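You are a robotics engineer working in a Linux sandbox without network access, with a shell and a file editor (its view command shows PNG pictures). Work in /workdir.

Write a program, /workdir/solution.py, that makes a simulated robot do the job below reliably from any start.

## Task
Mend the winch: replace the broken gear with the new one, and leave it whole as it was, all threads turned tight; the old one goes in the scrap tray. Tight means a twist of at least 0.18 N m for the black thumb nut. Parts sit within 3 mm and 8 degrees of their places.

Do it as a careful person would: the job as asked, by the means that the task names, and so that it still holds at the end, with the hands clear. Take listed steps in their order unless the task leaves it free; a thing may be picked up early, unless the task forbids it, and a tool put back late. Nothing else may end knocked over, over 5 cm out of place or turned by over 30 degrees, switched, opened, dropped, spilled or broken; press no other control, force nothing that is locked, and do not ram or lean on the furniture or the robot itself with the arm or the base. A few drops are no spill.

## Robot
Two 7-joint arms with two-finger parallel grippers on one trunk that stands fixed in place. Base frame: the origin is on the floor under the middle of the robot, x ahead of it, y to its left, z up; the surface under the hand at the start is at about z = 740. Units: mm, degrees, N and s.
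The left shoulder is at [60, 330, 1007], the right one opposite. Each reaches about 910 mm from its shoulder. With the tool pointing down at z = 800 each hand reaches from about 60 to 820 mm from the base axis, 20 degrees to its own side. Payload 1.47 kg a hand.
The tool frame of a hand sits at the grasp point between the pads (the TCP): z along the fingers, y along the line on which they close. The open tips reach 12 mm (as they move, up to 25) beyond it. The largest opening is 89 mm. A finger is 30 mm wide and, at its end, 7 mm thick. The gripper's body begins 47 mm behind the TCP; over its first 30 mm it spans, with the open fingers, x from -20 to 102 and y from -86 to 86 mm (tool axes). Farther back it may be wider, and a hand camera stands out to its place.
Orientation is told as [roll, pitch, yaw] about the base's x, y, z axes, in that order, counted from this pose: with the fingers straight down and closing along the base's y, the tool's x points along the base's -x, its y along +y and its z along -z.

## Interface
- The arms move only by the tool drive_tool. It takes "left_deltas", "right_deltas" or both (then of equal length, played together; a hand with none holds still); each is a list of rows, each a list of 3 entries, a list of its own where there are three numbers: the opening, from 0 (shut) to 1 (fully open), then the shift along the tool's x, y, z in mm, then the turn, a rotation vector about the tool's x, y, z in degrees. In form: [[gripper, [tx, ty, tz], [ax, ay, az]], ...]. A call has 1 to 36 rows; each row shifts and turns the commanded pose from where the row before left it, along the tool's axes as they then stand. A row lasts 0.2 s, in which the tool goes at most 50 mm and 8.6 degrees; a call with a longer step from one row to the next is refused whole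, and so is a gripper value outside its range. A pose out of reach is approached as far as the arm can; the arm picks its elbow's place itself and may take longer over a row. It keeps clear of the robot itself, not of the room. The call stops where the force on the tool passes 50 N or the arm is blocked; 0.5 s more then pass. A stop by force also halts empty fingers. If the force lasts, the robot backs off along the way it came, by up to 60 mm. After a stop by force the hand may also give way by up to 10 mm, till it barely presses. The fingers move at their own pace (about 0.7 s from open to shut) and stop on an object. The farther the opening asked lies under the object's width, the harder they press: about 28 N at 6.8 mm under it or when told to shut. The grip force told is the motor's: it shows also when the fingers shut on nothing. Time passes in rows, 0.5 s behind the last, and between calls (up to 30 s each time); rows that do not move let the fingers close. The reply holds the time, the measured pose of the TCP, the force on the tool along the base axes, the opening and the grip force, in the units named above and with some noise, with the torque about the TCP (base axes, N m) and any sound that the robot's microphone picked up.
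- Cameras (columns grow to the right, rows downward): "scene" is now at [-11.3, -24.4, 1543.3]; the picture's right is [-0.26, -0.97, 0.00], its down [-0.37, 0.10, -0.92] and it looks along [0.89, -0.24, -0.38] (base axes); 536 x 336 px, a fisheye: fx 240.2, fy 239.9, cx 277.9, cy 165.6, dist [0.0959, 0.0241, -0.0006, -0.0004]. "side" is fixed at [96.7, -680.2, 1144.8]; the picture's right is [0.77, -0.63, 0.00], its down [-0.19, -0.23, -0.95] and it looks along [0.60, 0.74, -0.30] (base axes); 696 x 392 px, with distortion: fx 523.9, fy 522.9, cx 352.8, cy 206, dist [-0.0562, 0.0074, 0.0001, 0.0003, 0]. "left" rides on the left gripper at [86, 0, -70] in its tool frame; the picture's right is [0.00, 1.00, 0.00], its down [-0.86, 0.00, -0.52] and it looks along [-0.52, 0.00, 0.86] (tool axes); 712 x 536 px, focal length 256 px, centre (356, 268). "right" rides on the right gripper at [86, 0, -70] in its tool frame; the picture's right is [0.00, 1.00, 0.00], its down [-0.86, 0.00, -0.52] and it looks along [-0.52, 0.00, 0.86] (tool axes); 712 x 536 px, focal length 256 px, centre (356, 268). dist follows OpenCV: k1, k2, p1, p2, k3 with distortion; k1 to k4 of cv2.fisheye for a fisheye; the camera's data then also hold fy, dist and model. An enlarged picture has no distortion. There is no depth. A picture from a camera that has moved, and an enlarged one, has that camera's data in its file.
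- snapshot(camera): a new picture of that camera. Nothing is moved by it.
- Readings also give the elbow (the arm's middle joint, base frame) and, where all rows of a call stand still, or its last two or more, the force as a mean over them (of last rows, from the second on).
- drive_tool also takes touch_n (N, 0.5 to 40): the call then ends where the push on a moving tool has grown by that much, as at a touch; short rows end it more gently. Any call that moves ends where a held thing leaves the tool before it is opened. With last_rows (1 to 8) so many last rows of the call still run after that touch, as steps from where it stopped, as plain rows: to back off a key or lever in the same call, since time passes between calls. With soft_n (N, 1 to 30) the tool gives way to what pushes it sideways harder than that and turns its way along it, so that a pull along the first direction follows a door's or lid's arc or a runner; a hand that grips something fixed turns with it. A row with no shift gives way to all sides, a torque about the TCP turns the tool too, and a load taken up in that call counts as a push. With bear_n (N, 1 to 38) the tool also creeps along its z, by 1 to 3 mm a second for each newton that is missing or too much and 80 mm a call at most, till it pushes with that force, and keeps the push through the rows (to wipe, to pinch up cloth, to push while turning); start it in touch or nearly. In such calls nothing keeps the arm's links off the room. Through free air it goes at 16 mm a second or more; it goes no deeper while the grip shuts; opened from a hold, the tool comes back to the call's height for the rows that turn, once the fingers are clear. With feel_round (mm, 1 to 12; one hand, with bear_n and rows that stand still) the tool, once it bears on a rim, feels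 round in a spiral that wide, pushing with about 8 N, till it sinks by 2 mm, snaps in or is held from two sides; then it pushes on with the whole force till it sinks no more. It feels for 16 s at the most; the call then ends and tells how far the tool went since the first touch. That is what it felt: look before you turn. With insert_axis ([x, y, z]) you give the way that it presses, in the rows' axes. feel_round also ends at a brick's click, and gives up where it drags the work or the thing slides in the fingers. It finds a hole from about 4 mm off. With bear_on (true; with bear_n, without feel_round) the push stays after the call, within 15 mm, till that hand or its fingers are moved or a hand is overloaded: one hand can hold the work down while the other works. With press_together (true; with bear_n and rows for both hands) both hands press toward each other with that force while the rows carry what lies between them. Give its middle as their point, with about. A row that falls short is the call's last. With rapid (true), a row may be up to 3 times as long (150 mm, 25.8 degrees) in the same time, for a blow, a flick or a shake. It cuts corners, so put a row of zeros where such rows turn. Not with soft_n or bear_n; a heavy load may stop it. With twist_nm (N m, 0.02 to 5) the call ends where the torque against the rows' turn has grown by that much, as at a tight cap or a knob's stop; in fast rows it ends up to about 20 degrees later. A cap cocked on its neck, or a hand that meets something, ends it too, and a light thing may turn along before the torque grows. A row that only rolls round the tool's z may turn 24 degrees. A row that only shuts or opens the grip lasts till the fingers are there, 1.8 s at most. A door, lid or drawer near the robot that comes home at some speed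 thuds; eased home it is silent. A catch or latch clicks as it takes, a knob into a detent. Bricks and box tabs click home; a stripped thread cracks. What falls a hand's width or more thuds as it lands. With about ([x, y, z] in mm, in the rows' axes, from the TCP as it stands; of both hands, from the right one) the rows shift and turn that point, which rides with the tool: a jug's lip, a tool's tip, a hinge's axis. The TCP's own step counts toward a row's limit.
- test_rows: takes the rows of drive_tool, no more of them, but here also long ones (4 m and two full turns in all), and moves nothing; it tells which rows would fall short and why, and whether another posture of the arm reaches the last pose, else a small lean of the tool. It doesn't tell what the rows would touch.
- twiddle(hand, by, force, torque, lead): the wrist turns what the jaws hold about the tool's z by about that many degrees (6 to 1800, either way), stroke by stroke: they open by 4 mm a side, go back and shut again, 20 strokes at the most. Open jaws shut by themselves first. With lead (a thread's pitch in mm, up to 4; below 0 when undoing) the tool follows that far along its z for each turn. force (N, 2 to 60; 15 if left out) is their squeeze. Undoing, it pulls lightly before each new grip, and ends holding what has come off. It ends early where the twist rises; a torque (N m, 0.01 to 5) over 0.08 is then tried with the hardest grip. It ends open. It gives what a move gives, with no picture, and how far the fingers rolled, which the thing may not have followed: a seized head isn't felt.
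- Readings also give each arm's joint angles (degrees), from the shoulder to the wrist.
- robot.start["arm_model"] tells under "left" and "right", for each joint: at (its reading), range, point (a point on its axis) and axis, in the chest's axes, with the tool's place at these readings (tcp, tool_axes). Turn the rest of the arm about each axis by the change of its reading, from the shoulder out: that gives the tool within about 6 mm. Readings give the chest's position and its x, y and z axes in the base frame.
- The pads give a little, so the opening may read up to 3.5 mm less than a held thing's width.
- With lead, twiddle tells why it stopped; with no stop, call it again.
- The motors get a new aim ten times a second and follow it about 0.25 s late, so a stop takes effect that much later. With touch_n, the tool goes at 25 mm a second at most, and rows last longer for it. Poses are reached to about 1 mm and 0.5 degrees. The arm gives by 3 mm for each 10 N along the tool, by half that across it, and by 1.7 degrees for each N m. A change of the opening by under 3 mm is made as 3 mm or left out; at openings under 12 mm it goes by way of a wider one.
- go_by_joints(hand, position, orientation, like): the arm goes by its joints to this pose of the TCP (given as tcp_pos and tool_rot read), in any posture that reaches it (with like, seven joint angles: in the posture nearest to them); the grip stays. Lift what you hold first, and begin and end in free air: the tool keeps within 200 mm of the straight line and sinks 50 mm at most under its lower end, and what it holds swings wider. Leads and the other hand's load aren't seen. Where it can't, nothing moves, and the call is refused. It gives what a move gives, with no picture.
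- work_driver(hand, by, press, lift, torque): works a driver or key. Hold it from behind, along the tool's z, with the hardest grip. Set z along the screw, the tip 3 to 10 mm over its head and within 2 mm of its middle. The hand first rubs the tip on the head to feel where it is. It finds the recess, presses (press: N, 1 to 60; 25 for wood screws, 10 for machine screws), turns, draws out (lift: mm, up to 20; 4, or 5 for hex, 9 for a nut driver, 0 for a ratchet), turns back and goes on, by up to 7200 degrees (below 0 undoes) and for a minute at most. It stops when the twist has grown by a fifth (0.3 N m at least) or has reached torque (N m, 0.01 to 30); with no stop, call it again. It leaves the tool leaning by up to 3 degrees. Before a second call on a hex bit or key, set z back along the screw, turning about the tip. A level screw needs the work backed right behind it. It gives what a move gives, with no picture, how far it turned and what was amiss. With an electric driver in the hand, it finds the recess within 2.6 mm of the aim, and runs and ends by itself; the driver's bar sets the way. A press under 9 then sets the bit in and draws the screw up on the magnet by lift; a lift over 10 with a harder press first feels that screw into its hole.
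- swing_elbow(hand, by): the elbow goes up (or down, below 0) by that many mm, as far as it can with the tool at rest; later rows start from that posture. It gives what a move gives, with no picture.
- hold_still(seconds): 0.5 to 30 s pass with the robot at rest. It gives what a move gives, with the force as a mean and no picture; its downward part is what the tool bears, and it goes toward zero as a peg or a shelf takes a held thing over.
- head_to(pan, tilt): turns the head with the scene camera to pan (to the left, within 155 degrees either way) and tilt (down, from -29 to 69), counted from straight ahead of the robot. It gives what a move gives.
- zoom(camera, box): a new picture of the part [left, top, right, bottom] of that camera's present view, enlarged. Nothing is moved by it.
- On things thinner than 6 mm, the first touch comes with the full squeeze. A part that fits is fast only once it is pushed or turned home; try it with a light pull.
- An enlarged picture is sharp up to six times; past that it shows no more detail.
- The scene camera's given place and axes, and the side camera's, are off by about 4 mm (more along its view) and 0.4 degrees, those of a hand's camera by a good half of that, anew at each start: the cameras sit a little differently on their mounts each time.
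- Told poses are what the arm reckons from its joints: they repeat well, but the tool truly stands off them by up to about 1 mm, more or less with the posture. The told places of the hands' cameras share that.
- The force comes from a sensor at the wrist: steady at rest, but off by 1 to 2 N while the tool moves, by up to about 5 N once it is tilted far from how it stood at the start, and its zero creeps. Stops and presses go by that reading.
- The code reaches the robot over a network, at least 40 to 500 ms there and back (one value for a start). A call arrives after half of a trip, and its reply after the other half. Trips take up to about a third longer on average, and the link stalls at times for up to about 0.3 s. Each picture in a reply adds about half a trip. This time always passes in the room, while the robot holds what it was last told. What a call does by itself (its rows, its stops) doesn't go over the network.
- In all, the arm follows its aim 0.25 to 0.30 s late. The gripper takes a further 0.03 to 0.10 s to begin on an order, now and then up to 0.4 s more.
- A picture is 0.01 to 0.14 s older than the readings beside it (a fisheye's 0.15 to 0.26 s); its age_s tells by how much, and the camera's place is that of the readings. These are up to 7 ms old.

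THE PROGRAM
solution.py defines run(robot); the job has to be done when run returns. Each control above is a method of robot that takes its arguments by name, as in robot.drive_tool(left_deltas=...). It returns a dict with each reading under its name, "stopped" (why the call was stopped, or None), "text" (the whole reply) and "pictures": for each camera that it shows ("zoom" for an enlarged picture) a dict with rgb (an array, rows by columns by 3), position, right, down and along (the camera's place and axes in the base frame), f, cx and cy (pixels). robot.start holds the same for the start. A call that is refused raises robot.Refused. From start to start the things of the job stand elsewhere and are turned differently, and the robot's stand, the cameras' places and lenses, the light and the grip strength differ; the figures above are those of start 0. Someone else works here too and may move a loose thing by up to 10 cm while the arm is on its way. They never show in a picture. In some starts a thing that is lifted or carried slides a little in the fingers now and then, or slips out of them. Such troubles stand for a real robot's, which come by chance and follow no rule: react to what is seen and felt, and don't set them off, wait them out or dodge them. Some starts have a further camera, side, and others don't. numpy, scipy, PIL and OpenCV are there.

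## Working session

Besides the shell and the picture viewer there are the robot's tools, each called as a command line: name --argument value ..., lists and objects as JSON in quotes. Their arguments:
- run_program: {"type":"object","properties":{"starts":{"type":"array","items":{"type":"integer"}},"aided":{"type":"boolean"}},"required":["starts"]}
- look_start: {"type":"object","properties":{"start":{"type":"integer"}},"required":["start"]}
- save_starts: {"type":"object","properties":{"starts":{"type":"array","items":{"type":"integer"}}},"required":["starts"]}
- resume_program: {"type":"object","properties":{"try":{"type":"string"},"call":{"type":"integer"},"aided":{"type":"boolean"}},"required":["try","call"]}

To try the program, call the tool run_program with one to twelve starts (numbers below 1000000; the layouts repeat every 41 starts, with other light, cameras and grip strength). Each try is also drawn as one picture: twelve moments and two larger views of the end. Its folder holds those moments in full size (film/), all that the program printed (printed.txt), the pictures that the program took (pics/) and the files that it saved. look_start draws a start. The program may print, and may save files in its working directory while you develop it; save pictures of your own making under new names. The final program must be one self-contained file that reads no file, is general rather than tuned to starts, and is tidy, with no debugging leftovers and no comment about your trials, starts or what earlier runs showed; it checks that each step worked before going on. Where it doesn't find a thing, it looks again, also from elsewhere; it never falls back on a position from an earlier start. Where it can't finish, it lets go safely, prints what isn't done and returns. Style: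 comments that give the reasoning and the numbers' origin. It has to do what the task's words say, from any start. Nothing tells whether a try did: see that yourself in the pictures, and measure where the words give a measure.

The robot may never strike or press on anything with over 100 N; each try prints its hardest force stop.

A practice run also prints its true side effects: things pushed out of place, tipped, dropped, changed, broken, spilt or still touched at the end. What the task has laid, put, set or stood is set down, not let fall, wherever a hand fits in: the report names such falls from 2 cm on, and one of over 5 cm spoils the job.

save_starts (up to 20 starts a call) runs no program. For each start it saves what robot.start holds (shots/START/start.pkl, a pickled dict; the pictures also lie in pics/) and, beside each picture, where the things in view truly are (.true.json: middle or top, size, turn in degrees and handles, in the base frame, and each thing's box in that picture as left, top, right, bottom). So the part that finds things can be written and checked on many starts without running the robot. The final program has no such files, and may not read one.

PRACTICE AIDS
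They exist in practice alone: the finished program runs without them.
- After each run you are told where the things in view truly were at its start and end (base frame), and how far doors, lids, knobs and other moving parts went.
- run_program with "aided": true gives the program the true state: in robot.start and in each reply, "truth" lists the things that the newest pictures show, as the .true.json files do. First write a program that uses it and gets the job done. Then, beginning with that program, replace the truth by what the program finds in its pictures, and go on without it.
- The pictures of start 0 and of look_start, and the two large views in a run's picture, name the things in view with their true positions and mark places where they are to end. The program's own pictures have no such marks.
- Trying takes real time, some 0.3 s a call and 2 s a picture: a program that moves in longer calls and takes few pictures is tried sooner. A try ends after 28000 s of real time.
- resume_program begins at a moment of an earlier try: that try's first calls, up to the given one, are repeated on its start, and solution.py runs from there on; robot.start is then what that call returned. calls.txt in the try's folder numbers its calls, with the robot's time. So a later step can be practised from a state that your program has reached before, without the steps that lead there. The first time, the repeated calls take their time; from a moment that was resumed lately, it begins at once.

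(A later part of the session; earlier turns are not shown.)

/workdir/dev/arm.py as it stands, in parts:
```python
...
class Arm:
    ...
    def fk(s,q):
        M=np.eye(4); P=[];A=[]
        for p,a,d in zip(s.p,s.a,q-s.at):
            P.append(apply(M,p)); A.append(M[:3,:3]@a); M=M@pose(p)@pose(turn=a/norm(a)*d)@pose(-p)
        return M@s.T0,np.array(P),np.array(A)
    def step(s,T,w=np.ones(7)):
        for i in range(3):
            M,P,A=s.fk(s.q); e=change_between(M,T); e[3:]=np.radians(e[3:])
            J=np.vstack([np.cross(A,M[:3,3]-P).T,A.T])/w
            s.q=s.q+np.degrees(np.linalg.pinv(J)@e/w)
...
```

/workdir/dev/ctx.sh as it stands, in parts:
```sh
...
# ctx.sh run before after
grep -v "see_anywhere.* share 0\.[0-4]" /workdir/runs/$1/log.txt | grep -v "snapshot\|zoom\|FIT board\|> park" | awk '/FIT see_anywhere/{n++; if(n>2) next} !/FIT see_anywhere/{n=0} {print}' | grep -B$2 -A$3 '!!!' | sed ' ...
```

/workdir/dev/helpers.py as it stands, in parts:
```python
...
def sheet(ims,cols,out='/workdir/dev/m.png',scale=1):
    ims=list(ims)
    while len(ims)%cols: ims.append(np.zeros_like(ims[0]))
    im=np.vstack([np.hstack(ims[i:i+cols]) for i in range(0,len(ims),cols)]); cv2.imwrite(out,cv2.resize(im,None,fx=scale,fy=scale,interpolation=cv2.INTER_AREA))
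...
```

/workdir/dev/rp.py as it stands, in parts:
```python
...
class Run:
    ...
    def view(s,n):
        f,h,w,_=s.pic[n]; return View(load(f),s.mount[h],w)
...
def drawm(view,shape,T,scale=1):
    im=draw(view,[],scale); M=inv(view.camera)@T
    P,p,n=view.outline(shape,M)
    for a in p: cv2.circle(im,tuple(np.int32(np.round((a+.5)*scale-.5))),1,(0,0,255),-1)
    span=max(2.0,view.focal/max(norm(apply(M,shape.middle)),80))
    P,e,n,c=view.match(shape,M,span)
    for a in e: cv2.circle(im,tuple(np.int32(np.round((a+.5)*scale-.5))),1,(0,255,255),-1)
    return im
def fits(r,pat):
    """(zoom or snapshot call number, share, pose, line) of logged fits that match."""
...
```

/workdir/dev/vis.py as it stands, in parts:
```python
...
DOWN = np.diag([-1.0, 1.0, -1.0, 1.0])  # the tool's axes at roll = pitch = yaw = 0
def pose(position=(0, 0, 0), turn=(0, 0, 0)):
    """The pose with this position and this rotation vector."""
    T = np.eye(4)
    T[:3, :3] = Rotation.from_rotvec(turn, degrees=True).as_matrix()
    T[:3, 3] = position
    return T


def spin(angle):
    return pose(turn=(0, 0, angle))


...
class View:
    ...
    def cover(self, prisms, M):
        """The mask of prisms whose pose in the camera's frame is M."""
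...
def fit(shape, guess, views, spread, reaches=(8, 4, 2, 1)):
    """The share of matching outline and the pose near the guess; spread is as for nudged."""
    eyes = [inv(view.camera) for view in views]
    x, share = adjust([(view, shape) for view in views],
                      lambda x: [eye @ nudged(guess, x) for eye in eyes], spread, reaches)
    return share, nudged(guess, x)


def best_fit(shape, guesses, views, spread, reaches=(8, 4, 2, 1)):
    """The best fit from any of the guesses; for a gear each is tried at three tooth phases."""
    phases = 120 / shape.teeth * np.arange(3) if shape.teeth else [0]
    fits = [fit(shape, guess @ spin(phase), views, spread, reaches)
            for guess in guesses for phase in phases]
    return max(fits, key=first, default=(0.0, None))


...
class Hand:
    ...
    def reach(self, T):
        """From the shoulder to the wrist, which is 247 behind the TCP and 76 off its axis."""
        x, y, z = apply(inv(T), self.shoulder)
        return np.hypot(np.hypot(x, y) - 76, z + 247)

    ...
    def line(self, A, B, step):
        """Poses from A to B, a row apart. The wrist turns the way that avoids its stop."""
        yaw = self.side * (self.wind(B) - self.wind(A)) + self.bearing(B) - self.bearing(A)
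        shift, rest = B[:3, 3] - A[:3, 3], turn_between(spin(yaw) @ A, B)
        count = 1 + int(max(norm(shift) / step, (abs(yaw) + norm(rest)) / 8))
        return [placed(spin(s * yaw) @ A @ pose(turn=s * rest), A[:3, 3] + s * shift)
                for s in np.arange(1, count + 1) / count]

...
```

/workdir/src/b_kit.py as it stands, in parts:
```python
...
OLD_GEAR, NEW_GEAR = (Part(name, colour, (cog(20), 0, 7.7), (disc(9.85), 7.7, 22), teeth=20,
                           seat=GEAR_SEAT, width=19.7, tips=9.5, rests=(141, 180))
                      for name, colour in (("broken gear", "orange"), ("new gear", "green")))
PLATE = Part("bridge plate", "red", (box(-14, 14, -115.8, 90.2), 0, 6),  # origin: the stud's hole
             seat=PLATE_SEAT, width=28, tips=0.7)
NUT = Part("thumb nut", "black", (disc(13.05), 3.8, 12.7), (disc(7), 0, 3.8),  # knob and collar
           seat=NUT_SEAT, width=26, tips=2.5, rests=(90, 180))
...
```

```bash
cd /workdir/dev && cat > t14.py <<'E'
from arm import *
class R: start=st
name='left'; h=Hand(R,name)
for d in (420,500,580):
   for off in (-120,-90,-70,-50,-30,30,50,70,90,120):
    a=Arm(name); cur=a.fk(a.q)[0]
    b=-25*h.side
    P=h.shoulder*(1,1,0)+spin(b)[:3,0]*d+(0,0,765)
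    L=lambda lean,z=0: pose(P+(0,0,z))@spin(b+off)@pose(turn=(0,-lean,0))@spin(180)@DOWN
    out=[]
    for T in (L(0,130),L(62,80),L(62),L(62,40),L(-25,40),L(-25)):
        for x in h.line(cur,T,10): a.step(x)
        cur=T; M,Pp,A=a.fk(a.q)
        out.append((a.q.round().astype(int),Pp[5].round(),h.reach(T),Pp[3].round()))
    print(name,d,off,'0:',out[0][0],'62:',out[2][0],'wrist',out[2][1],'%.0f'%out[2][2],' -25:',out[5][0],'%.0f'%out[5][2])
E
python3 t14.py
```

```text
left 420 -120 0: [  36   -4  -11  134   -1   50 -119] 62: [  16   48  -13   95   42   96 -162] wrist [578. 277. 945.] 514  -25: [ 61  14 -31 144 -50  21 -67] 304
left 420 -90 0: [ 34  -4  -8 134  -1  50 -89] 62: [  14   37  -16  118   62   82 -159] wrist [495. 331. 944.] 417  -25: [ 61  18 -27 135 -29  36 -56] 357
left 420 -70 0: [ 32  -4  -7 134  -1  50 -70] 62: [  18   30  -20  132   80   74 -161] wrist [432. 338. 944.] 345  -25: [ 60  22 -26 129 -17  45 -47] 392
left 420 -50 0: [ 30  -4  -5 134   0  50 -50] 62: [  28   24  -27  145  102   69 -163] wrist [372. 324. 945.] 278  -25: [ 60  26 -28 122  -6  53 -38] 422
left 420 -30 0: [ 28  -4  -3 134   0  50 -30] 62: [  48   21  -39  155  131   66 -164] wrist [318. 291. 945.] 233  -25: [ 65  32 -37 117   9  60 -33] 443
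left 420 30 0: [ 22  -4   3 134   0  50  30] 62: [   2   21   38  155 -130   66  164] wrist [256. 158. 945.] 233  -25: [-14  32  36 117  -8  60  32] 443
left 420 50 0: [ 21  -4   4 134   0  50  50] 62: [  22   24   27  145 -102   69  163] wrist [265.  95. 945.] 278  -25: [ -9  26  27 122   6  53  38] 422
left 420 70 0: [ 19  -4   6 134   1  50  70] 62: [ 32  30  20 132 -80  74 161] wrist [293.  40. 944.] 345  -25: [ -9  22  25 129  18  45  47] 392
left 420 90 0: [ 17  -4   8 134   1  50  89] 62: [ 36  36  16 118 -62  82 159] wrist [338.  -3. 944.] 417  -25: [-10  18  26 135  29  36  55] 357
left 420 120 0: [ 14  -4  11 134   1  50 119] 62: [ 35  48  13  95 -41  96 162] wrist [433. -33. 945.] 514  -25: [-11  14  31 144  50  21  67] 304
left 500 -120 0: [  38   11  -13  117    3   53 -122] 62: [  10   60   -5   71   40  102 -151] wrist [645. 256. 940.] 588  -25: [ 68  28 -37 130 -22  19 -90] 383
left 500 -90 0: [ 37  10 -12 117   3  53 -92] 62: [   7   45   -5  102   60   81 -150] wrist [557. 305. 939.] 486  -25: [ 63  31 -31 119 -14  39 -69] 435
left 500 -70 0: [ 36  10 -12 117   3  53 -72] 62: [   8   36   -6  118   77   69 -152] wrist [494. 308. 940.] 413  -25: [ 59  35 -28 110  -8  51 -56] 470
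left 500 -50 0: [ 35  10 -11 117   2  53 -52] 62: [  12   29   -6  131  101   59 -157] wrist [436. 290. 943.] 346  -25: [ 54  38 -25 102  -2  61 -43] 501
left 500 -30 0: [ 35  10 -10 117   2  53 -32] 62: [  19   24   -6  139  130   53 -164] wrist [391. 257. 945.] 304  -25: [ 47  41 -22  96   3  68 -29] 523
left 500 30 0: [ 33  10  -8 117   2  53  29] 62: [  49   25  -11  139 -129   47  169] wrist [330. 118. 947.] 304  -25: [12 39 10 96  5 68 23] 523
left 500 50 0: [ 32  10  -7 117   2  53  49] 62: [ 55  30 -11 131 -97  52 158] wrist [334.  66. 943.] 346  -25: [  8  36  12 102  12  61  36] 501
left 500 70 0: [ 32  10  -7 117   2  53  69] 62: [ 57  36 -11 119 -71  61 150] wrist [354.  13. 939.] 413  -25: [  5  32  13 110  19  53  48] 470
left 500 90 0: [ 31  10  -6 117   1  53  89] 62: [ 56  45 -10 103 -51  73 145] wrist [394. -34. 936.] 486  -25: [  3  28  14 118  27  42  59] 435
left 500 120 0: [ 30  10  -5 117   1  53 119] 62: [ 49  61  -9  72 -31  98 146] wrist [487. -73. 936.] 588  -25: [  1  24  19 129  40  24  77] 383
left 580 -120 0: [  37   25  -15   96    7   59 -125] 62: [ 367   99 2011  727 -885  491 -124] wrist [693. 256. 921.] 663  -25: [ 1149 -1322   779  5335  8930  -273 -9490] 461
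left 580 -90 0: [ 38  25 -15  96   8  59 -95] 62: [   4   56    2   81   56   81 -139] wrist [621. 279. 931.] 558  -25: [ 59  44 -31  98  -5  46 -77] 514
left 580 -70 0: [ 38  26 -15  96   8  59 -75] 62: [   3   45    4  101   72   65 -142] wrist [556. 278. 934.] 484  -25: [ 54  49 -28  88  -2  60 -62] 549
left 580 -50 0: [ 38  26 -16  96   8  59 -55] 62: [   4   38    7  115   96   51 -150] wrist [500. 256. 939.] 419  -25: [ 48  53 -25  76   2  71 -47] 580
left 580 -30 0: [ 39  26 -16  96   8  59 -35] 62: [   5   33   11  123  127   41 -162] wrist [461. 222. 945.] 377  -25: [ 41  57 -19  67   5  81 -30] 602
left 580 30 0: [ 39  26 -17  96   8  60  25] 62: [101  88 -74 130 -27 -28 117] wrist [379. 135. 911.] 377  -25: [12 56 14 67  0 81 28] 602
left 580 50 0: [ 40  26 -17  96   9  60  44] 62: [ 87  56 -54 117 -68  20 144] wrist [395.  45. 935.] 419  -25: [15 50  5 76 14 73 38] 580
left 580 70 0: [ 40  26 -18  96   9  60  64] 62: [ 76  53 -39 104 -47  46 132] wrist [408. -12. 926.] 484  -25: [15 45  3 87 23 63 49] 549
left 580 90 0: [ 40  26 -18  96   9  60  84] 62: [ 67  61 -32  83 -32  69 128] wrist [449. -67. 922.] 558  -25: [15 39  3 97 30 51 61] 514
left 580 120 0: [ 41  26 -19  96   9  60 114] 62: [  41  100 -392   -2  347  125  124] wrist [522. -97. 932.] 663  -25: [-3626  4060   -85  -785  -622  2233  2291] 461
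```

```bash
cd /workdir && grep -n 'DROP\|FOUND\|!!!\|> drag\|< plan' runs/017_start43/log.txt | sed 's/; the commanded.*//' | cut -c1-210 | sed -n 1,50p | tail -24; n=$(grep -n 'met something' runs/017_start43/log.txt | sed -n 3p | cut -d: -f1); sed -n $((n-16)),$((n+2))p runs/017_start43/log.txt | sed 's/ Tz \S*//' | cut -c1-250
```

```text
978: 540.1 FOUND red bridge plate [-44.43 -12.32  14.72] abs [550.93  87.65 755.  ] tilt 0 TRUE [551.0, 88.0, 755.0] yaw -91.0 tilt 0 z [752.0, 758.0]
982: 540.1 > drag bridge plate
984: 540.1 < plan_drag ['right', '[550.93  87.65 782.47] yaw 75.4 tilt 180.0', array([-28.17, -28.4 ,   0.  ])] cpu 0.1
1024: 574.7 FOUND red bridge plate [-72.5  -40.82  14.91] abs [523.54  58.89 755.  ] tilt 0 TRUE [523.0, 59.0, 755.0] yaw -91.0 tilt 0 z [752.0, 758.0]
1027: 574.7 < plan ['left', '[523.54  58.89 777.67] yaw -90.5 tilt 180.0'] cpu 0.2
1047: 590.6 !!! set_down Mishap('the bridge plate has left the fingers')
1081: 602.0 FOUND red bridge plate [-83.34 -41.35   9.02] abs [512.78  58.36 749.01] tilt 7 TRUE [512.0, 59.0, 751.0] yaw -93.0 tilt 26 z [740.0, 762.0]
1084: 602.0 < plan ['left', '[509.91  61.23 773.44] yaw -93.5 tilt 170.6'] cpu 0.1
1102: 613.4 !!! take Mishap('the fingers closed to 13 mm, not to 28')
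1135: 625.2 FOUND red bridge plate [-84.63 -45.47   9.05] abs [511.    54.47 748.99] tilt 19 TRUE [511.0, 55.0, 750.0] yaw -90.0 tilt 31 z [740.0, 760.0]
1138: 625.2 < plan ['right', '[502.83  57.71 772.14] yaw 87.7 tilt 159.2'] cpu 0.1
1159: 651.4 DROP bridge plate at [-19.17 -12.72  88.56]
1162: 653.8 !!! set_down Mishap('dropped on purpose')
1197: 672.0 FOUND red bridge plate [-52.71 -21.69  14.58] abs [543.09  78.35 755.  ] tilt 0 TRUE [543.0, 79.0, 755.0] yaw -96.0 tilt 180 z [752.0, 758.0]
1200: 672.0 < plan ['left', '[539.48  43.53 777.67] yaw -95.9 tilt 180.0'] cpu 0.1
1212: 678.9 !!! approach Mishap('the fingers met something on their way to the bridge plate')
1245: 689.6 FOUND red bridge plate [-52.35 -21.64  14.75] abs [543.    78.43 755.  ] tilt 0 TRUE [543.0, 79.0, 755.0] yaw -96.0 tilt 180 z [752.0, 758.0]
1248: 689.6 < plan ['left', '[539.43  43.61 777.67] yaw -95.8 tilt 180.0'] cpu 0.1
1260: 696.3 !!! approach Mishap('the fingers met something on their way to the bridge plate')
1293: 707.0 FOUND red bridge plate [-52.36 -21.58  14.67] abs [543.09  78.37 755.  ] tilt 0 TRUE [543.0, 79.0, 755.0] yaw -96.0 tilt 180 z [752.0, 758.0]
1296: 707.0 < plan ['left', '[539.51  43.55 777.67] yaw -95.9 tilt 180.0'] cpu 0.1
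1308: 713.6 !!! approach Mishap('the fingers met something on their way to the bridge plate')
1341: 724.3 FOUND red bridge plate [-52.27 -21.6   14.69] abs [543.07  78.56 755.  ] tilt 0 TRUE [543.0, 79.0, 755.0] yaw -96.0 tilt 180 z [752.0, 758.0]
1344: 724.3 < plan ['left', '[539.5   43.75 777.67] yaw -95.9 tilt 180.0'] cpu 0.1
 707.0 < see_anywhere True cpu 0.4
 707.0 FOUND red bridge plate [-52.36 -21.58  14.67] abs [543.09  78.37 755.  ] tilt 0 TRUE [543.0, 79.0, 755.0] yaw -96.0 tilt 180 z [752.0, 758.0]
 707.0 > move bridge plate table
 707.0 > plan ['left', 'right'] bridge plate table
 707.0 < plan ['left', '[539.51  43.55 777.67] yaw -95.9 tilt 180.0'] cpu 0.1
 707.0 > take left bridge plate [539.51  43.55 777.67] yaw -95.9 tilt 180.0
 707.0 > approach left bridge plate [539.51  43.55 777.67] yaw -95.9 tilt 180.0
 708.8    #366 l drive 1  [544.3, 92.3, 899.8] [0.1, 0.0, 83.4] F [0.1, -0.1, 0.3] w 40.7 q7 -69.1 el [185, 276, 1272] 
 708.8 > park right
 710.2    #367 l drive 3  [539.8, 43.1, 857.4] [-0.1, -0.3, 84.3] F [0.2, 0.2, 0.3] w 40.7 q7 -63.0 el [206, 251, 1254] 
 710.2    #368 snapshot left
 710.2    #369 zoom left
 710.2   FIT board share 0.89 [595.15 100.43 740.35] yaw 0.2 tilt 0.0
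 710.2   FIT see_again red bridge plate n 1 share 0.98 [544.06  91.41 752.  ] yaw -5.8 tilt 0.0 moved [-0.33  0.31  0.    0.    0.    0.01] TRUE [543.0, 79.0, 755.0] yaw -96.0 tilt 180 z [752.0, 758.0]
 712.2    #370 l drive 3  [539.6, 44.6, 804.2] [0.3, 0.1, 83.9] F [-0.2, 0.1, 1.8] w 40.7 q7 -63.6 el [225, 243, 1239] 
 713.6    #371 l drive 9 {'touch_n': 8.0} [541.7, 44.6, 803.0] [-0.5, 0.0, 84.0] F [-0.7, 0.3, 1.8] w 41.2 q7 -63.1 el [225, 242, 1239] ['stopped in row 4 (left hand): TOUCH; the commanded pose now li']
 713.6 !!! approach Mishap('the fingers met something on their way to the bridge plate')
 713.6 > let_go
 714.6    #372 l drive 1  [541.9, 44.6, 803.4] [-0.5, 0.1, 84.0] F [-0.9, 0.2, 1.8] w 40.7 q7 -63.2 el [225, 243, 1239] 
```

```bash
cd /workdir && for s in 25 47 28 49 44; do echo == $s; grep -n 'DROP\|FOUND [^s]\|!!!\|> drag\|< plan\|FIT see_again' runs/017_start$s/log.txt | sed 's/; the commanded.*//; s/moved \[[^]]*\]//' | grep -v 'on purpose' | grep -B5 '!!!' | cut -c1-190; done
```

```text
== 25
828: 328.3 DROP bridge plate at [-18.87 -13.22  88.82]
866: 340.5 FOUND red bridge plate [-104.07   -5.32    2.61] abs [542.    -5.91 743.  ] tilt 0 TRUE [542.0, -5.0, 743.0] yaw -87.0 tilt 0 z [740.0, 746.0]
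869: 340.5 < plan ['right', '[542.    -5.91 765.67] yaw 92.7 tilt 180.0'] cpu 0.2
877: 344.2   FIT see_again red bridge plate n 1 share 1.00 [541.4    7.32 740.  ] yaw 2.7 tilt 0.0  TRUE [542.0, -5.0, 743.0] yaw -87.0 tilt 0 z [740.0, 746.0]
882: 348.1   FIT see_again red bridge plate n 1 share 0.99 [541.67   7.11 740.  ] yaw 2.7 tilt 0.0  TRUE [542.0, -5.0, 743.0] yaw -87.0 tilt 0 z [740.0, 746.0]
885: 350.8 !!! take Mishap('the fingers closed to 0 mm, not to 28')
== 47
700: 312.5 DROP bridge plate at [-91.07 -12.67  88.61]
738: 326.6 FOUND red bridge plate [-99.24 -11.8    2.84] abs [544.66 -11.98 743.  ] tilt 0 TRUE [547.0, -12.0, 743.0] yaw -84.0 tilt 0 z [740.0, 746.0]
741: 326.6 < plan ['left', '[537.11  57.61 765.67] yaw -83.8 tilt 180.0'] cpu 0.1
751: 337.7   FIT see_again red bridge plate n 1 share 1.00 [546.18   0.68 740.  ] yaw 6.1 tilt 0.0  TRUE [547.0, -12.0, 743.0] yaw -84.0 tilt 0 z [740.0, 746.0]
756: 342.7   FIT see_again red bridge plate n 1 share 0.99 [546.29   0.86 740.  ] yaw 6.1 tilt 0.0  TRUE [547.0, -12.0, 743.0] yaw -84.0 tilt 0 z [740.0, 746.0]
759: 346.2 !!! take Mishap('the fingers closed to 0 mm, not to 28')
793: 358.7 FOUND red bridge plate [-102.83  -11.96    2.92] abs [544.1  -12.21 743.  ] tilt 0 TRUE [543.0, -12.0, 743.0] yaw -85.0 tilt 0 z [740.0, 746.0]
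796: 358.7 < plan ['left', '[540.77  22.63 765.67] yaw -84.5 tilt 180.0'] cpu 0.2
804: 362.6   FIT see_again red bridge plate n 1 share 1.00 [542.51   0.5  740.  ] yaw 5.5 tilt 0.0  TRUE [543.0, -12.0, 743.0] yaw -85.0 tilt 0 z [740.0, 746.0]
809: 367.8   FIT see_again red bridge plate n 1 share 1.00 [542.76  -0.34 740.  ] yaw 5.4 tilt 0.0  TRUE [543.0, -12.0, 743.0] yaw -85.0 tilt 0 z [740.0, 746.0]
812: 371.9 !!! take Mishap('the fingers closed to 0 mm, not to 28')
== 28
906: 341.8   FIT see_again red bridge plate n 1 share 0.88 [504.09 -51.99 746.05] yaw -5.4 tilt 15.9  TRUE [500.0, -64.0, 749.0] yaw -95.0 tilt 16 z [740.0, 758.0]
913: 352.3 DROP bridge plate at [-39.98 -12.99  88.56]
949: 364.7 FOUND red bridge plate [-49.78 -12.17  15.07] abs [547.65 -62.33 755.  ] tilt 0 TRUE [546.0, -62.0, 755.0] yaw -91.0 tilt 0 z [752.0, 758.0]
952: 364.7 < plan ['left', '[548.7  -27.35 777.67] yaw -91.7 tilt 180.0'] cpu 0.1
962: 374.3   FIT see_again red bridge plate n 1 share 1.00 [544.88 -48.43 752.  ] yaw -1.6 tilt 0.0  TRUE [546.0, -62.0, 755.0] yaw -91.0 tilt 0 z [752.0, 758.0]
965: 377.6 !!! approach Mishap('the fingers met something on their way to the bridge plate')
--
1284: 532.1   FIT see_again broken gear n 1 share 0.71 [487.23 -51.29 746.15] yaw -16.9 tilt 0.9  TRUE [488.0, -52.0, 757.0] yaw -107.0 tilt 0 z [746.0, 768.0]
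1289: 536.1   FIT see_again broken gear n 1 share 0.53 [487.47 -51.35 746.15] yaw -17.0 tilt 0.9  TRUE [488.0, -52.0, 757.0] yaw -107.0 tilt 0 z [746.0, 768.0]
1328: 560.9   FIT see_again broken gear n 1 share 0.70 [ 577.2  -341.64  744.  ] yaw -32.0 tilt 0.0  TRUE [577.0, -343.0, 755.0] yaw -140.0 tilt 0 z [744.0, 766.0]
1331: 560.9 < plan ['right', '[462.96  -8.21 774.69] yaw 178.0 tilt 180.0'] cpu 1.1
1339: 567.0   FIT see_again new gear n 1 share 0.06 [465.77  -8.53 740.  ] yaw 9.3 tilt 0.0  TRUE [440.0, -8.0, 751.0] yaw 118.0 tilt 0 z [740.0, 762.0]
1340: 567.0 !!! approach Mishap("the new gear isn't where it was")
--
1394: 597.4 DROP new gear at [-76.67  -0.4   96.53]
1430: 610.1 FOUND new gear [-139.48   -6.48   14.95] abs [458.11 -56.07 754.71] tilt 141 TRUE [457.0, -56.0, 754.0] yaw 158.0 tilt 142 z [723.0, 785.0]
1434: 610.1 < plan ['left', '[453.61 -56.18 775.45] yaw -178.6 tilt 180.0'] cpu 0.4
1445: 623.1   FIT see_again new gear n 1 share 0.84 [448.18 -55.46 763.25] yaw 0.6 tilt 141.0  TRUE [457.0, -56.0, 754.0] yaw 158.0 tilt 142 z [723.0, 785.0]
1450: 627.2   FIT see_again new gear n 1 share 0.93 [448.22 -55.37 763.25] yaw 0.1 tilt 141.0  TRUE [457.0, -56.0, 754.0] yaw 158.0 tilt 142 z [723.0, 785.0]
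1458: 641.2 !!! set_down Mishap('the new gear has left the fingers')
== 49
1285: 742.8 DROP new gear at [-10.     0.03  96.31]
1358: 798.4 FOUND new gear [-215.07  -76.2    24.11] abs [381.21 -26.54 764.36] tilt 38 TRUE [378.0, -17.0, 755.0] yaw -159.0 tilt 142 z [726.0, 783.0]
1361: 798.4 < plan ['right', '[385.74 -38.37 787.95] yaw 144.3 tilt 152.4'] cpu 1.0
1369: 806.0   FIT see_again new gear n 1 share 0.87 [379.45 -19.68 755.73] yaw 66.0 tilt 38.4  TRUE [378.0, -17.0, 755.0] yaw -159.0 tilt 142 z [726.0, 783.0]
1374: 811.9   FIT see_again new gear n 1 share 0.67 [379.04 -19.69 755.73] yaw 65.9 tilt 38.4  TRUE [378.0, -17.0, 755.0] yaw -159.0 tilt 142 z [726.0, 783.0]
1377: 816.6 !!! take Mishap('the fingers closed to 0 mm, not to 20')
--
1662:1042.9   FIT see_again red bridge plate n 1 share 0.94 [417.4   48.68 740.  ] yaw 0.6 tilt 0.0  TRUE [417.0, 36.0, 743.0] yaw -90.0 tilt 180 z [740.0, 746.0]
1667:1048.8   FIT see_again red bridge plate n 1 share 0.86 [417.15  49.13 740.  ] yaw 0.6 tilt 0.0  TRUE [417.0, 36.0, 743.0] yaw -90.0 tilt 180 z [740.0, 746.0]
1701:1078.2   FIT see_again red bridge plate n 1 share 0.99 [596.5   49.89 796.12] yaw 0.2 tilt 0.3  TRUE [597.0, 37.0, 799.0] yaw -90.0 tilt 180 z [796.0, 802.0]
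1704:1078.2 < plan ['left', '[573.29 284.82 767.56] yaw -141.7 tilt 180.0'] cpu 0.1
1712:1085.2   FIT see_again black thumb nut n 1 share 0.00 [573.29 284.82 740.  ] yaw 58.3 tilt 0.0  TRUE [553.0, 194.0, 746.0] yaw -120.0 tilt 0 z [740.0, 753.0]
1713:1085.2 !!! approach Mishap("the thumb nut isn't where it was")
1769:1097.5 FOUND black thumb nut [-41.66 143.68   5.83] abs [553.61 193.68 746.35] tilt 0 TRUE [553.0, 194.0, 746.0] yaw -120.0 tilt 0 z [740.0, 753.0]
1772:1097.5 < plan ['left', '[553.61 193.68 767.56] yaw -106.3 tilt 180.0'] cpu 0.2
1780:1106.2   FIT see_again black thumb nut n 1 share 0.99 [553.28 194.41 740.  ] yaw -46.9 tilt 0.0  TRUE [553.0, 194.0, 746.0] yaw -120.0 tilt 0 z [740.0, 753.0]
1785:1112.1   FIT see_again black thumb nut n 1 share 0.91 [553.17 194.81 740.  ] yaw -48.2 tilt 0.0  TRUE [553.0, 194.0, 746.0] yaw -120.0 tilt 0 z [740.0, 753.0]
1799:1130.9 !!! line_up Mishap("the thumb nut can't be made out in the fingers")
== 44
586: 302.4   FIT see_again black thumb nut n 1 share 0.90 [565.5  282.77 753.05] yaw -4.4 tilt 90.0  TRUE [560.0, 284.0, 752.0] yaw -94.0 tilt 90 z [735.0, 769.0]
632: 331.1 FOUND black thumb nut [-41.24 337.07   6.18] abs [559.01 286.62 746.35] tilt 0 TRUE [559.0, 287.0, 746.0] yaw -117.0 tilt 0 z [740.0, 753.0]
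635: 331.1 < plan ['left', '[559.01 286.62 767.56] yaw -145.4 tilt 180.0'] cpu 0.9
643: 338.8   FIT see_again black thumb nut n 1 share 1.00 [558.64 286.14 740.  ] yaw 15.3 tilt 0.0  TRUE [559.0, 287.0, 746.0] yaw -117.0 tilt 0 z [740.0, 753.0]
648: 343.0   FIT see_again black thumb nut n 1 share 0.00 [558.64 286.14 740.  ] yaw 15.3 tilt 0.0  TRUE [611.0, 285.0, 746.0] yaw -121.0 tilt 0 z [740.0, 753.0]
649: 343.0 !!! approach Mishap("the thumb nut isn't where it was")
--
1126: 574.9 DROP broken gear at [-105.38   -0.82   96.19]
1212: 605.8 FOUND broken gear [-104.6    -3.86   10.7 ] abs [492.74 -53.5  751.  ] tilt 0 TRUE [494.0, -52.0, 751.0] yaw -83.0 tilt 0 z [740.0, 762.0]
1233: 615.5 < plan ['right', '[492.74 -53.5  774.69] yaw 170.9 tilt 180.0'] cpu 1.0
1241: 623.0   FIT see_again broken gear n 1 share 0.58 [493.16 -52.72 740.  ] yaw -29.0 tilt 0.0  TRUE [494.0, -52.0, 751.0] yaw -83.0 tilt 0 z [740.0, 762.0]
1246: 627.4   FIT see_again broken gear n 1 share 0.31 [492.96 -52.6  740.  ] yaw -11.2 tilt 0.0  TRUE [494.0, -52.0, 751.0] yaw -83.0 tilt 0 z [740.0, 762.0]
1247: 627.4 !!! approach Mishap("the broken gear isn't where it was")
1330: 654.9 FOUND broken gear [-104.52   -3.85   10.55] abs [492.94 -53.46 751.  ] tilt 0 TRUE [494.0, -52.0, 751.0] yaw -83.0 tilt 0 z [740.0, 762.0]
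1352: 664.4 < plan ['right', '[492.94 -53.46 774.69] yaw 168.9 tilt 180.0'] cpu 1.0
1360: 671.4   FIT see_again broken gear n 1 share 0.59 [492.93 -52.49 740.  ] yaw 79.1 tilt 0.0  TRUE [494.0, -52.0, 751.0] yaw -83.0 tilt 0 z [740.0, 762.0]
1365: 675.6   FIT see_again broken gear n 1 share 0.27 [493.31 -52.51 740.  ] yaw 77.9 tilt 0.0  TRUE [494.0, -52.0, 751.0] yaw -83.0 tilt 0 z [740.0, 762.0]
1366: 675.6 !!! approach Mishap("the broken gear isn't where it was")
1501: 737.0 FOUND broken gear [-104.1    -4.26   11.77] abs [493.28 -54.04 752.02] tilt 1 TRUE [494.0, -52.0, 751.0] yaw -83.0 tilt 0 z [740.0, 762.0]
1523: 743.6 < plan ['right', '[493.22 -53.83 775.71] yaw 174.8 tilt 179.5'] cpu 1.1
1531: 750.8   FIT see_again broken gear n 1 share 0.59 [492.54 -52.69 741.02] yaw -47.1 tilt 0.5  TRUE [494.0, -52.0, 751.0] yaw -83.0 tilt 0 z [740.0, 762.0]
1536: 755.1   FIT see_again broken gear n 1 share 0.34 [491.95 -52.4  741.02] yaw -47.1 tilt 0.5  TRUE [494.0, -52.0, 751.0] yaw -83.0 tilt 0 z [740.0, 762.0]
1537: 755.1 !!! approach Mishap("the broken gear isn't where it was")
```

```bash
cd /workdir && sed -n 878,885p runs/017_start25/log.txt | sed 's/ Tz \S*//' | cut -c1-250; sed -n 752,759p runs/017_start47/log.txt | sed 's/ Tz \S*//' | cut -c1-250; sed -n 1786,1800p runs/017_start49/log.txt | sed 's/ Tz \S*//' | cut -c1-250;  sed -n 1238,1247p runs/017_start44/log.txt | cut -c1-100; grep FOUND runs/017_start48/log.txt | sed -n 5,12p | cut -c1-200
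```

```text
 345.7    #196 r drive 3  [540.5, -6.2, 790.8] [0.1, -0.1, -87.6] F [0.2, -0.2, 0.1] w 40.3 q7 -56.3 el [235, -222, 1223] 
 348.1    #197 r drive 9 {'touch_n': 8.0} [541.4, -5.7, 768.4] [0.5, -0.1, -87.7] F [-1.8, -1.7, 5.3] w 40.0 q7 -55.9 el [242, -218, 1214] 
 348.1    #198 snapshot right
 348.1    #199 zoom right
 348.1   FIT see_again red bridge plate n 1 share 0.99 [541.67   7.11 740.  ] yaw 2.7 tilt 0.0 moved [ 0.27 -0.22  0.    0.    0.   -0.02] TRUE [542.0, -5.0, 743.0] yaw -87.0 tilt 0 z [740.0, 746.0]
 349.6    #200 r drive 3 {'touch_n': 8.0} [543.4, -5.6, 768.4] [0.2, 0.0, -87.5] F [-1.6, -2.9, 8.0] w 40.3 q7 -56.3 el [244, -218, 1212] 
 350.8    #201 r drive 1  [544.1, -4.4, 770.4] [0.1, 0.2, -87.3] F [0.3, -0.8, 9.6] w 0.0 q7 -56.7 el [244, -218, 1212] 
 350.8 !!! take Mishap('the fingers closed to 0 mm, not to 28')
 340.0    #174 l drive 3  [539.5, 57.4, 790.1] [0.0, 0.1, 96.1] F [0.0, 0.0, -0.1] w 42.0 q7 -60.9 el [209, 213, 1236] 
 342.7    #175 l drive 9 {'touch_n': 8.0} [541.0, 57.3, 767.6] [-0.4, 0.2, 96.3] F [-2.2, 1.1, 5.5] w 42.0 q7 -61.1 el [218, 207, 1228] 
 342.7    #176 snapshot left
 342.7    #177 zoom left
 342.7   FIT see_again red bridge plate n 1 share 0.99 [546.29   0.86 740.  ] yaw 6.1 tilt 0.0 moved [ 0.11  0.18  0.    0.    0.   -0.07] TRUE [547.0, -12.0, 743.0] yaw -84.0 tilt 0 z [740.0, 746.0]
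 345.0    #178 l drive 3 {'touch_n': 8.0} [540.6, 57.6, 767.9] [0.0, 0.3, 95.8] F [-1.9, 0.5, 6.8] w 42.0 q7 -61.8 el [218, 208, 1228] 
 346.2    #179 l drive 1  [542.1, 57.8, 769.9] [0.1, 0.0, 96.1] F [0.8, 1.5, 9.5] w 0.0 q7 -61.4 el [218, 208, 1227] 
 346.2 !!! take Mishap('the fingers closed to 0 mm, not to 28')
1115.1    #528 l drive 3 {'touch_n': 8.0} [552.7, 194.9, 766.9] [0.1, 0.0, 73.7] F [0.1, 1.7, 0.5] w 37.2 q7 -82.7 el [236, 316, 1246] 
1116.6    #529 l drive 1  [552.8, 194.8, 767.0] [0.1, 0.0, 73.7] F [0.1, 1.7, 0.6] w 25.2 q7 -82.7 el [236, 316, 1246] 
1116.6 > put_on left
1116.6 > carry left winch
1122.4    #530 l drive 24 {'touch_n': 12} [552.6, 194.1, 852.9] [0.1, 0.0, 73.7] F [0.0, 1.6, 0.4] w 25.2 q7 -85.9 el [192, 318, 1273] 
1122.4 > park right
1127.3    #531 l drive 19  [595.3, 49.9, 852.3] [0.2, -0.2, 12.2] F [0.0, 0.9, 0.4] w 25.2 q7 -129.4 el [263, 282, 1220] 
1130.9    #532 l drive 13  [594.4, 49.6, 853.1] [0.2, 0.4, -107.7] F [0.3, 1.3, 0.4] w 25.2 q7 94.1 el [223, 210, 1225] 
1130.9 > line_up left winch
1130.9    #533 snapshot left
1130.9    #534 zoom left
1130.9   FIT board share 0.84 [596.23  50.36 740.52] yaw 0.2 tilt 0.0
1130.9   FIT line_up black thumb nut n 1 share 0.12 [595.29  49.69 826.03] yaw 130.3 tilt 0.3 moved [ 0.03  0.    0.52  0.   -0.    0.  ] TRUE [595.0, 50.0, 833.0] yaw 58.0 tilt 1 z [826.0, 839.0]
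1130.9 !!! line_up Mishap("the thumb nut can't be made out in the fingers")
1130.9 > let_go
 623.0    #355 r drive 18  [492.1, -54.3, 854.6] [0.1, 0.1, -8.9] F [0.8, -1.2, 0.1] Tz 0.0 w 31.9 q
 623.0    #356 snapshot right
 623.0    #357 zoom right
 623.0   FIT see_again broken gear n 1 share 0.58 [493.16 -52.72 740.  ] yaw -29.0 tilt 0.0 moved [0
 624.9    #358 r drive 3  [492.7, -52.0, 799.8] [0.1, 0.1, -8.9] F [0.5, -0.9, 0.0] Tz 0.0 w 31.9 q7
 627.4    #359 r drive 9 {'touch_n': 8.0} [492.6, -52.1, 774.9] [0.1, 0.1, -8.9] F [0.8, -0.7, 0.2] 
 627.4    #360 snapshot right
 627.4    #361 zoom right
 627.4   FIT see_again broken gear n 1 share 0.31 [492.96 -52.6  740.  ] yaw -11.2 tilt 0.0 moved [-
 627.4 !!! approach Mishap("the broken gear isn't where it was")
 346.4 FOUND black thumb nut [-137.62  121.93    5.82] abs [507.71  72.43 746.35] tilt 0 TRUE [507.0, 72.0, 746.0] yaw -52.0 tilt 0 z [740.0, 753.0]
 400.9 FOUND red bridge plate [-88.29 -12.01   2.78] abs [557.8  -61.23 743.  ] tilt 0 TRUE [547.0, -62.0, 754.0] yaw -90.0 tilt 90 z [740.0, 768.0]
 436.6 FOUND red bridge plate [-113.05  -42.13    2.52] abs [533.06 -91.53 743.  ] tilt 0 TRUE [521.0, -90.0, 754.0] yaw -90.0 tilt 90 z [740.0, 768.0]
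 479.9 FOUND red bridge plate [-113.11  -41.29    2.55] abs [532.97 -90.85 743.  ] tilt 0 TRUE [521.0, -90.0, 754.0] yaw -90.0 tilt 90 z [740.0, 768.0]
 523.3 FOUND red bridge plate [-112.37  -41.78    2.48] abs [533.7 -91.4 743. ] tilt 0 TRUE [521.0, -90.0, 754.0] yaw -90.0 tilt 90 z [740.0, 768.0]
 567.3 FOUND red bridge plate [-112.15  -41.68    2.61] abs [533.8  -91.13 743.  ] tilt 0 TRUE [521.0, -90.0, 754.0] yaw -90.0 tilt 90 z [740.0, 768.0]
 606.3 FOUND red bridge plate [-112.76  -41.24    2.6 ] abs [533.17 -90.82 743.  ] tilt 0 TRUE [521.0, -90.0, 754.0] yaw -90.0 tilt 90 z [740.0, 768.0]
 645.2 FOUND red bridge plate [-111.86  -41.36    2.55] abs [534.17 -90.63 743.  ] tilt 0 TRUE [521.0, -90.0, 754.0] yaw -90.0 tilt 90 z [740.0, 768.0]
```

```bash
cd /workdir/dev && cat > t15.py <<'E'
from rp import *
ims=[]
def rs(im): return cv2.resize(im,(640,480))
r=Run('017_start44')
T=pose((493.2,-52.6,740),(0,0,-11.2))
for n in (357,361):
    v=r.view(n); sh,TT=best_fit(OLD_GEAR,[T],[r.view(n-1),v],(5,5,0,0,0,10)); print(sh); ims.append(rs(drawm(v,OLD_GEAR,TT)))
    hsv=cv2.cvtColor(v.rgb,cv2.COLOR_RGB2HSV); m=v.cover(OLD_GEAR.prisms,inv(v.camera)@TT)&~v.hidden>0; print(np.percentile(hsv[m],[5,25,50,75,95],axis=0).T.round(2).tolist())
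r=Run('017_start49'); v=r.view(534); ims.append(rs(drawm(v,NUT,pose((595.29,49.69,826.03)))))
r=Run('017_start25'); v=r.view(199); ims.append(rs(drawm(v,PLATE,pose((541.67,7.11,740),(0,0,2.7)))))
sheet(ims,2)
E
python3 t15.py
```

```text
0.5895833333333333
[[19.33, 21.48, 22.22, 22.86, 23.64], [0.68, 0.89, 0.91, 0.92, 0.93], [56.64, 133.1, 158.27, 168.77, 181.62]]
0.33047210300429186
[[18.2, 20.89, 22.04, 22.85, 23.87], [0.64, 0.88, 0.9, 0.92, 0.94], [50.85, 83.83, 112.43, 127.15, 180.18]]
```

View /workdir/dev/m.png

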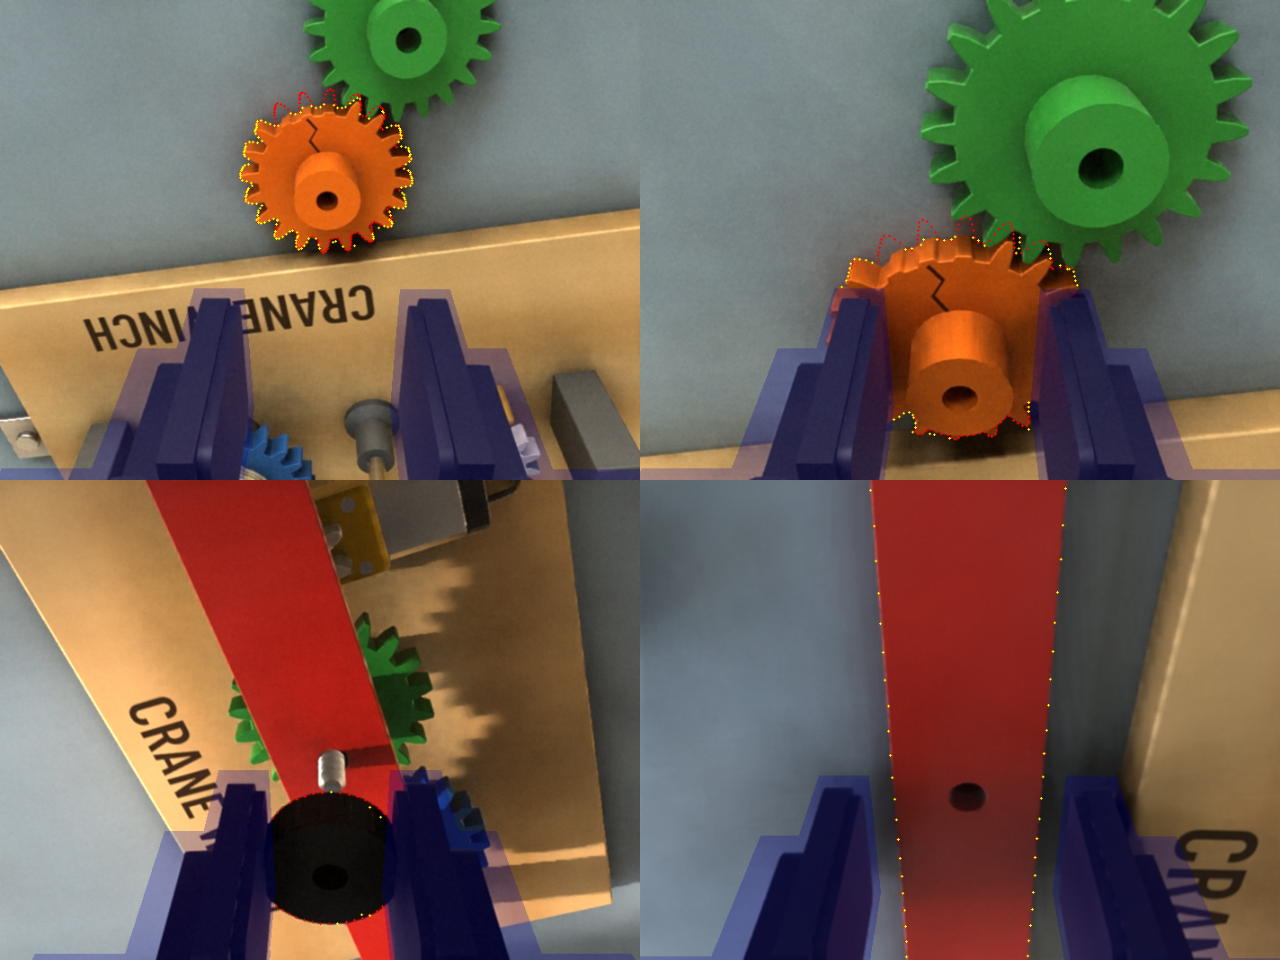

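```bash
cd /workdir/dev && cat > t16.py <<'E'
from rp import *
import vis, sys
r=Run('017_start49'); v=r.view(534); T=pose((595.29,49.69,826.03))
m=cv2.erode(v.cover(NUT.prisms,inv(v.camera)@T)&~v.hidden,np.ones((9,9)))>0
print(np.percentile(v.rgb[m],[5,25,50,75,95],axis=0).T.round(1).tolist())
old=vis.has_colour
def mk(off):
    def hc(rgb,colour):
        return old(rgb+off if colour=='black' else rgb,colour)
    return hc
res={}
for d in sorted(glob.glob('/workdir/runs/01[345]_start*'))+['/workdir/runs/017_start49']:
    r=Run(d.split('/')[-1])
    for n,sh,T,l in fits(r,'FIT (line_up|see_again) black.*tilt 0'):
        if n not in r.pic: continue
        vs=[r.view(n-1),r.view(n)]; row=[]
        for off in (0,10,20,40):
            vis.has_colour=mk(off)
            s,TT=fit(NUT,T,vs,(0.3,0.3,3,0,0,0)); row.append(s)
            if off==20: row.append(TT[2,3]-T[2,3])
        res.setdefault('line_up' in l,[]).append(row)
for k,v in res.items():
    v=np.array(v); print(k,len(v)); print(np.percentile(v,[0,2,10,50,100],axis=0).round(2).tolist())
E
time python3 t16.py
```

```text
[[4.0, 10.1, 12.4, 14.0, 16.2], [2.0, 8.0, 9.7, 11.4, 13.2], [1.6, 6.2, 7.9, 9.6, 11.4]]
False 271
[[0.0, 0.0, 0.0, -1.82, 0.0], [0.58, 0.63, 0.63, -1.16, 0.62], [0.74, 0.78, 0.78, -0.2, 0.78], [0.97, 0.98, 0.98, 0.04, 0.98], [1.0, 1.0, 1.0, 0.43, 1.0]]
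True 99
[[0.14, 0.69, 0.69, -0.29, 0.69], [0.61, 0.86, 0.86, -0.27, 0.86], [0.84, 0.95, 0.96, -0.15, 0.96], [0.98, 1.0, 1.0, 0.03, 1.0], [1.0, 1.0, 1.0, 0.22, 1.0]]
real	0m23.794s
user	0m22.674s
sys	0m0.546s
```

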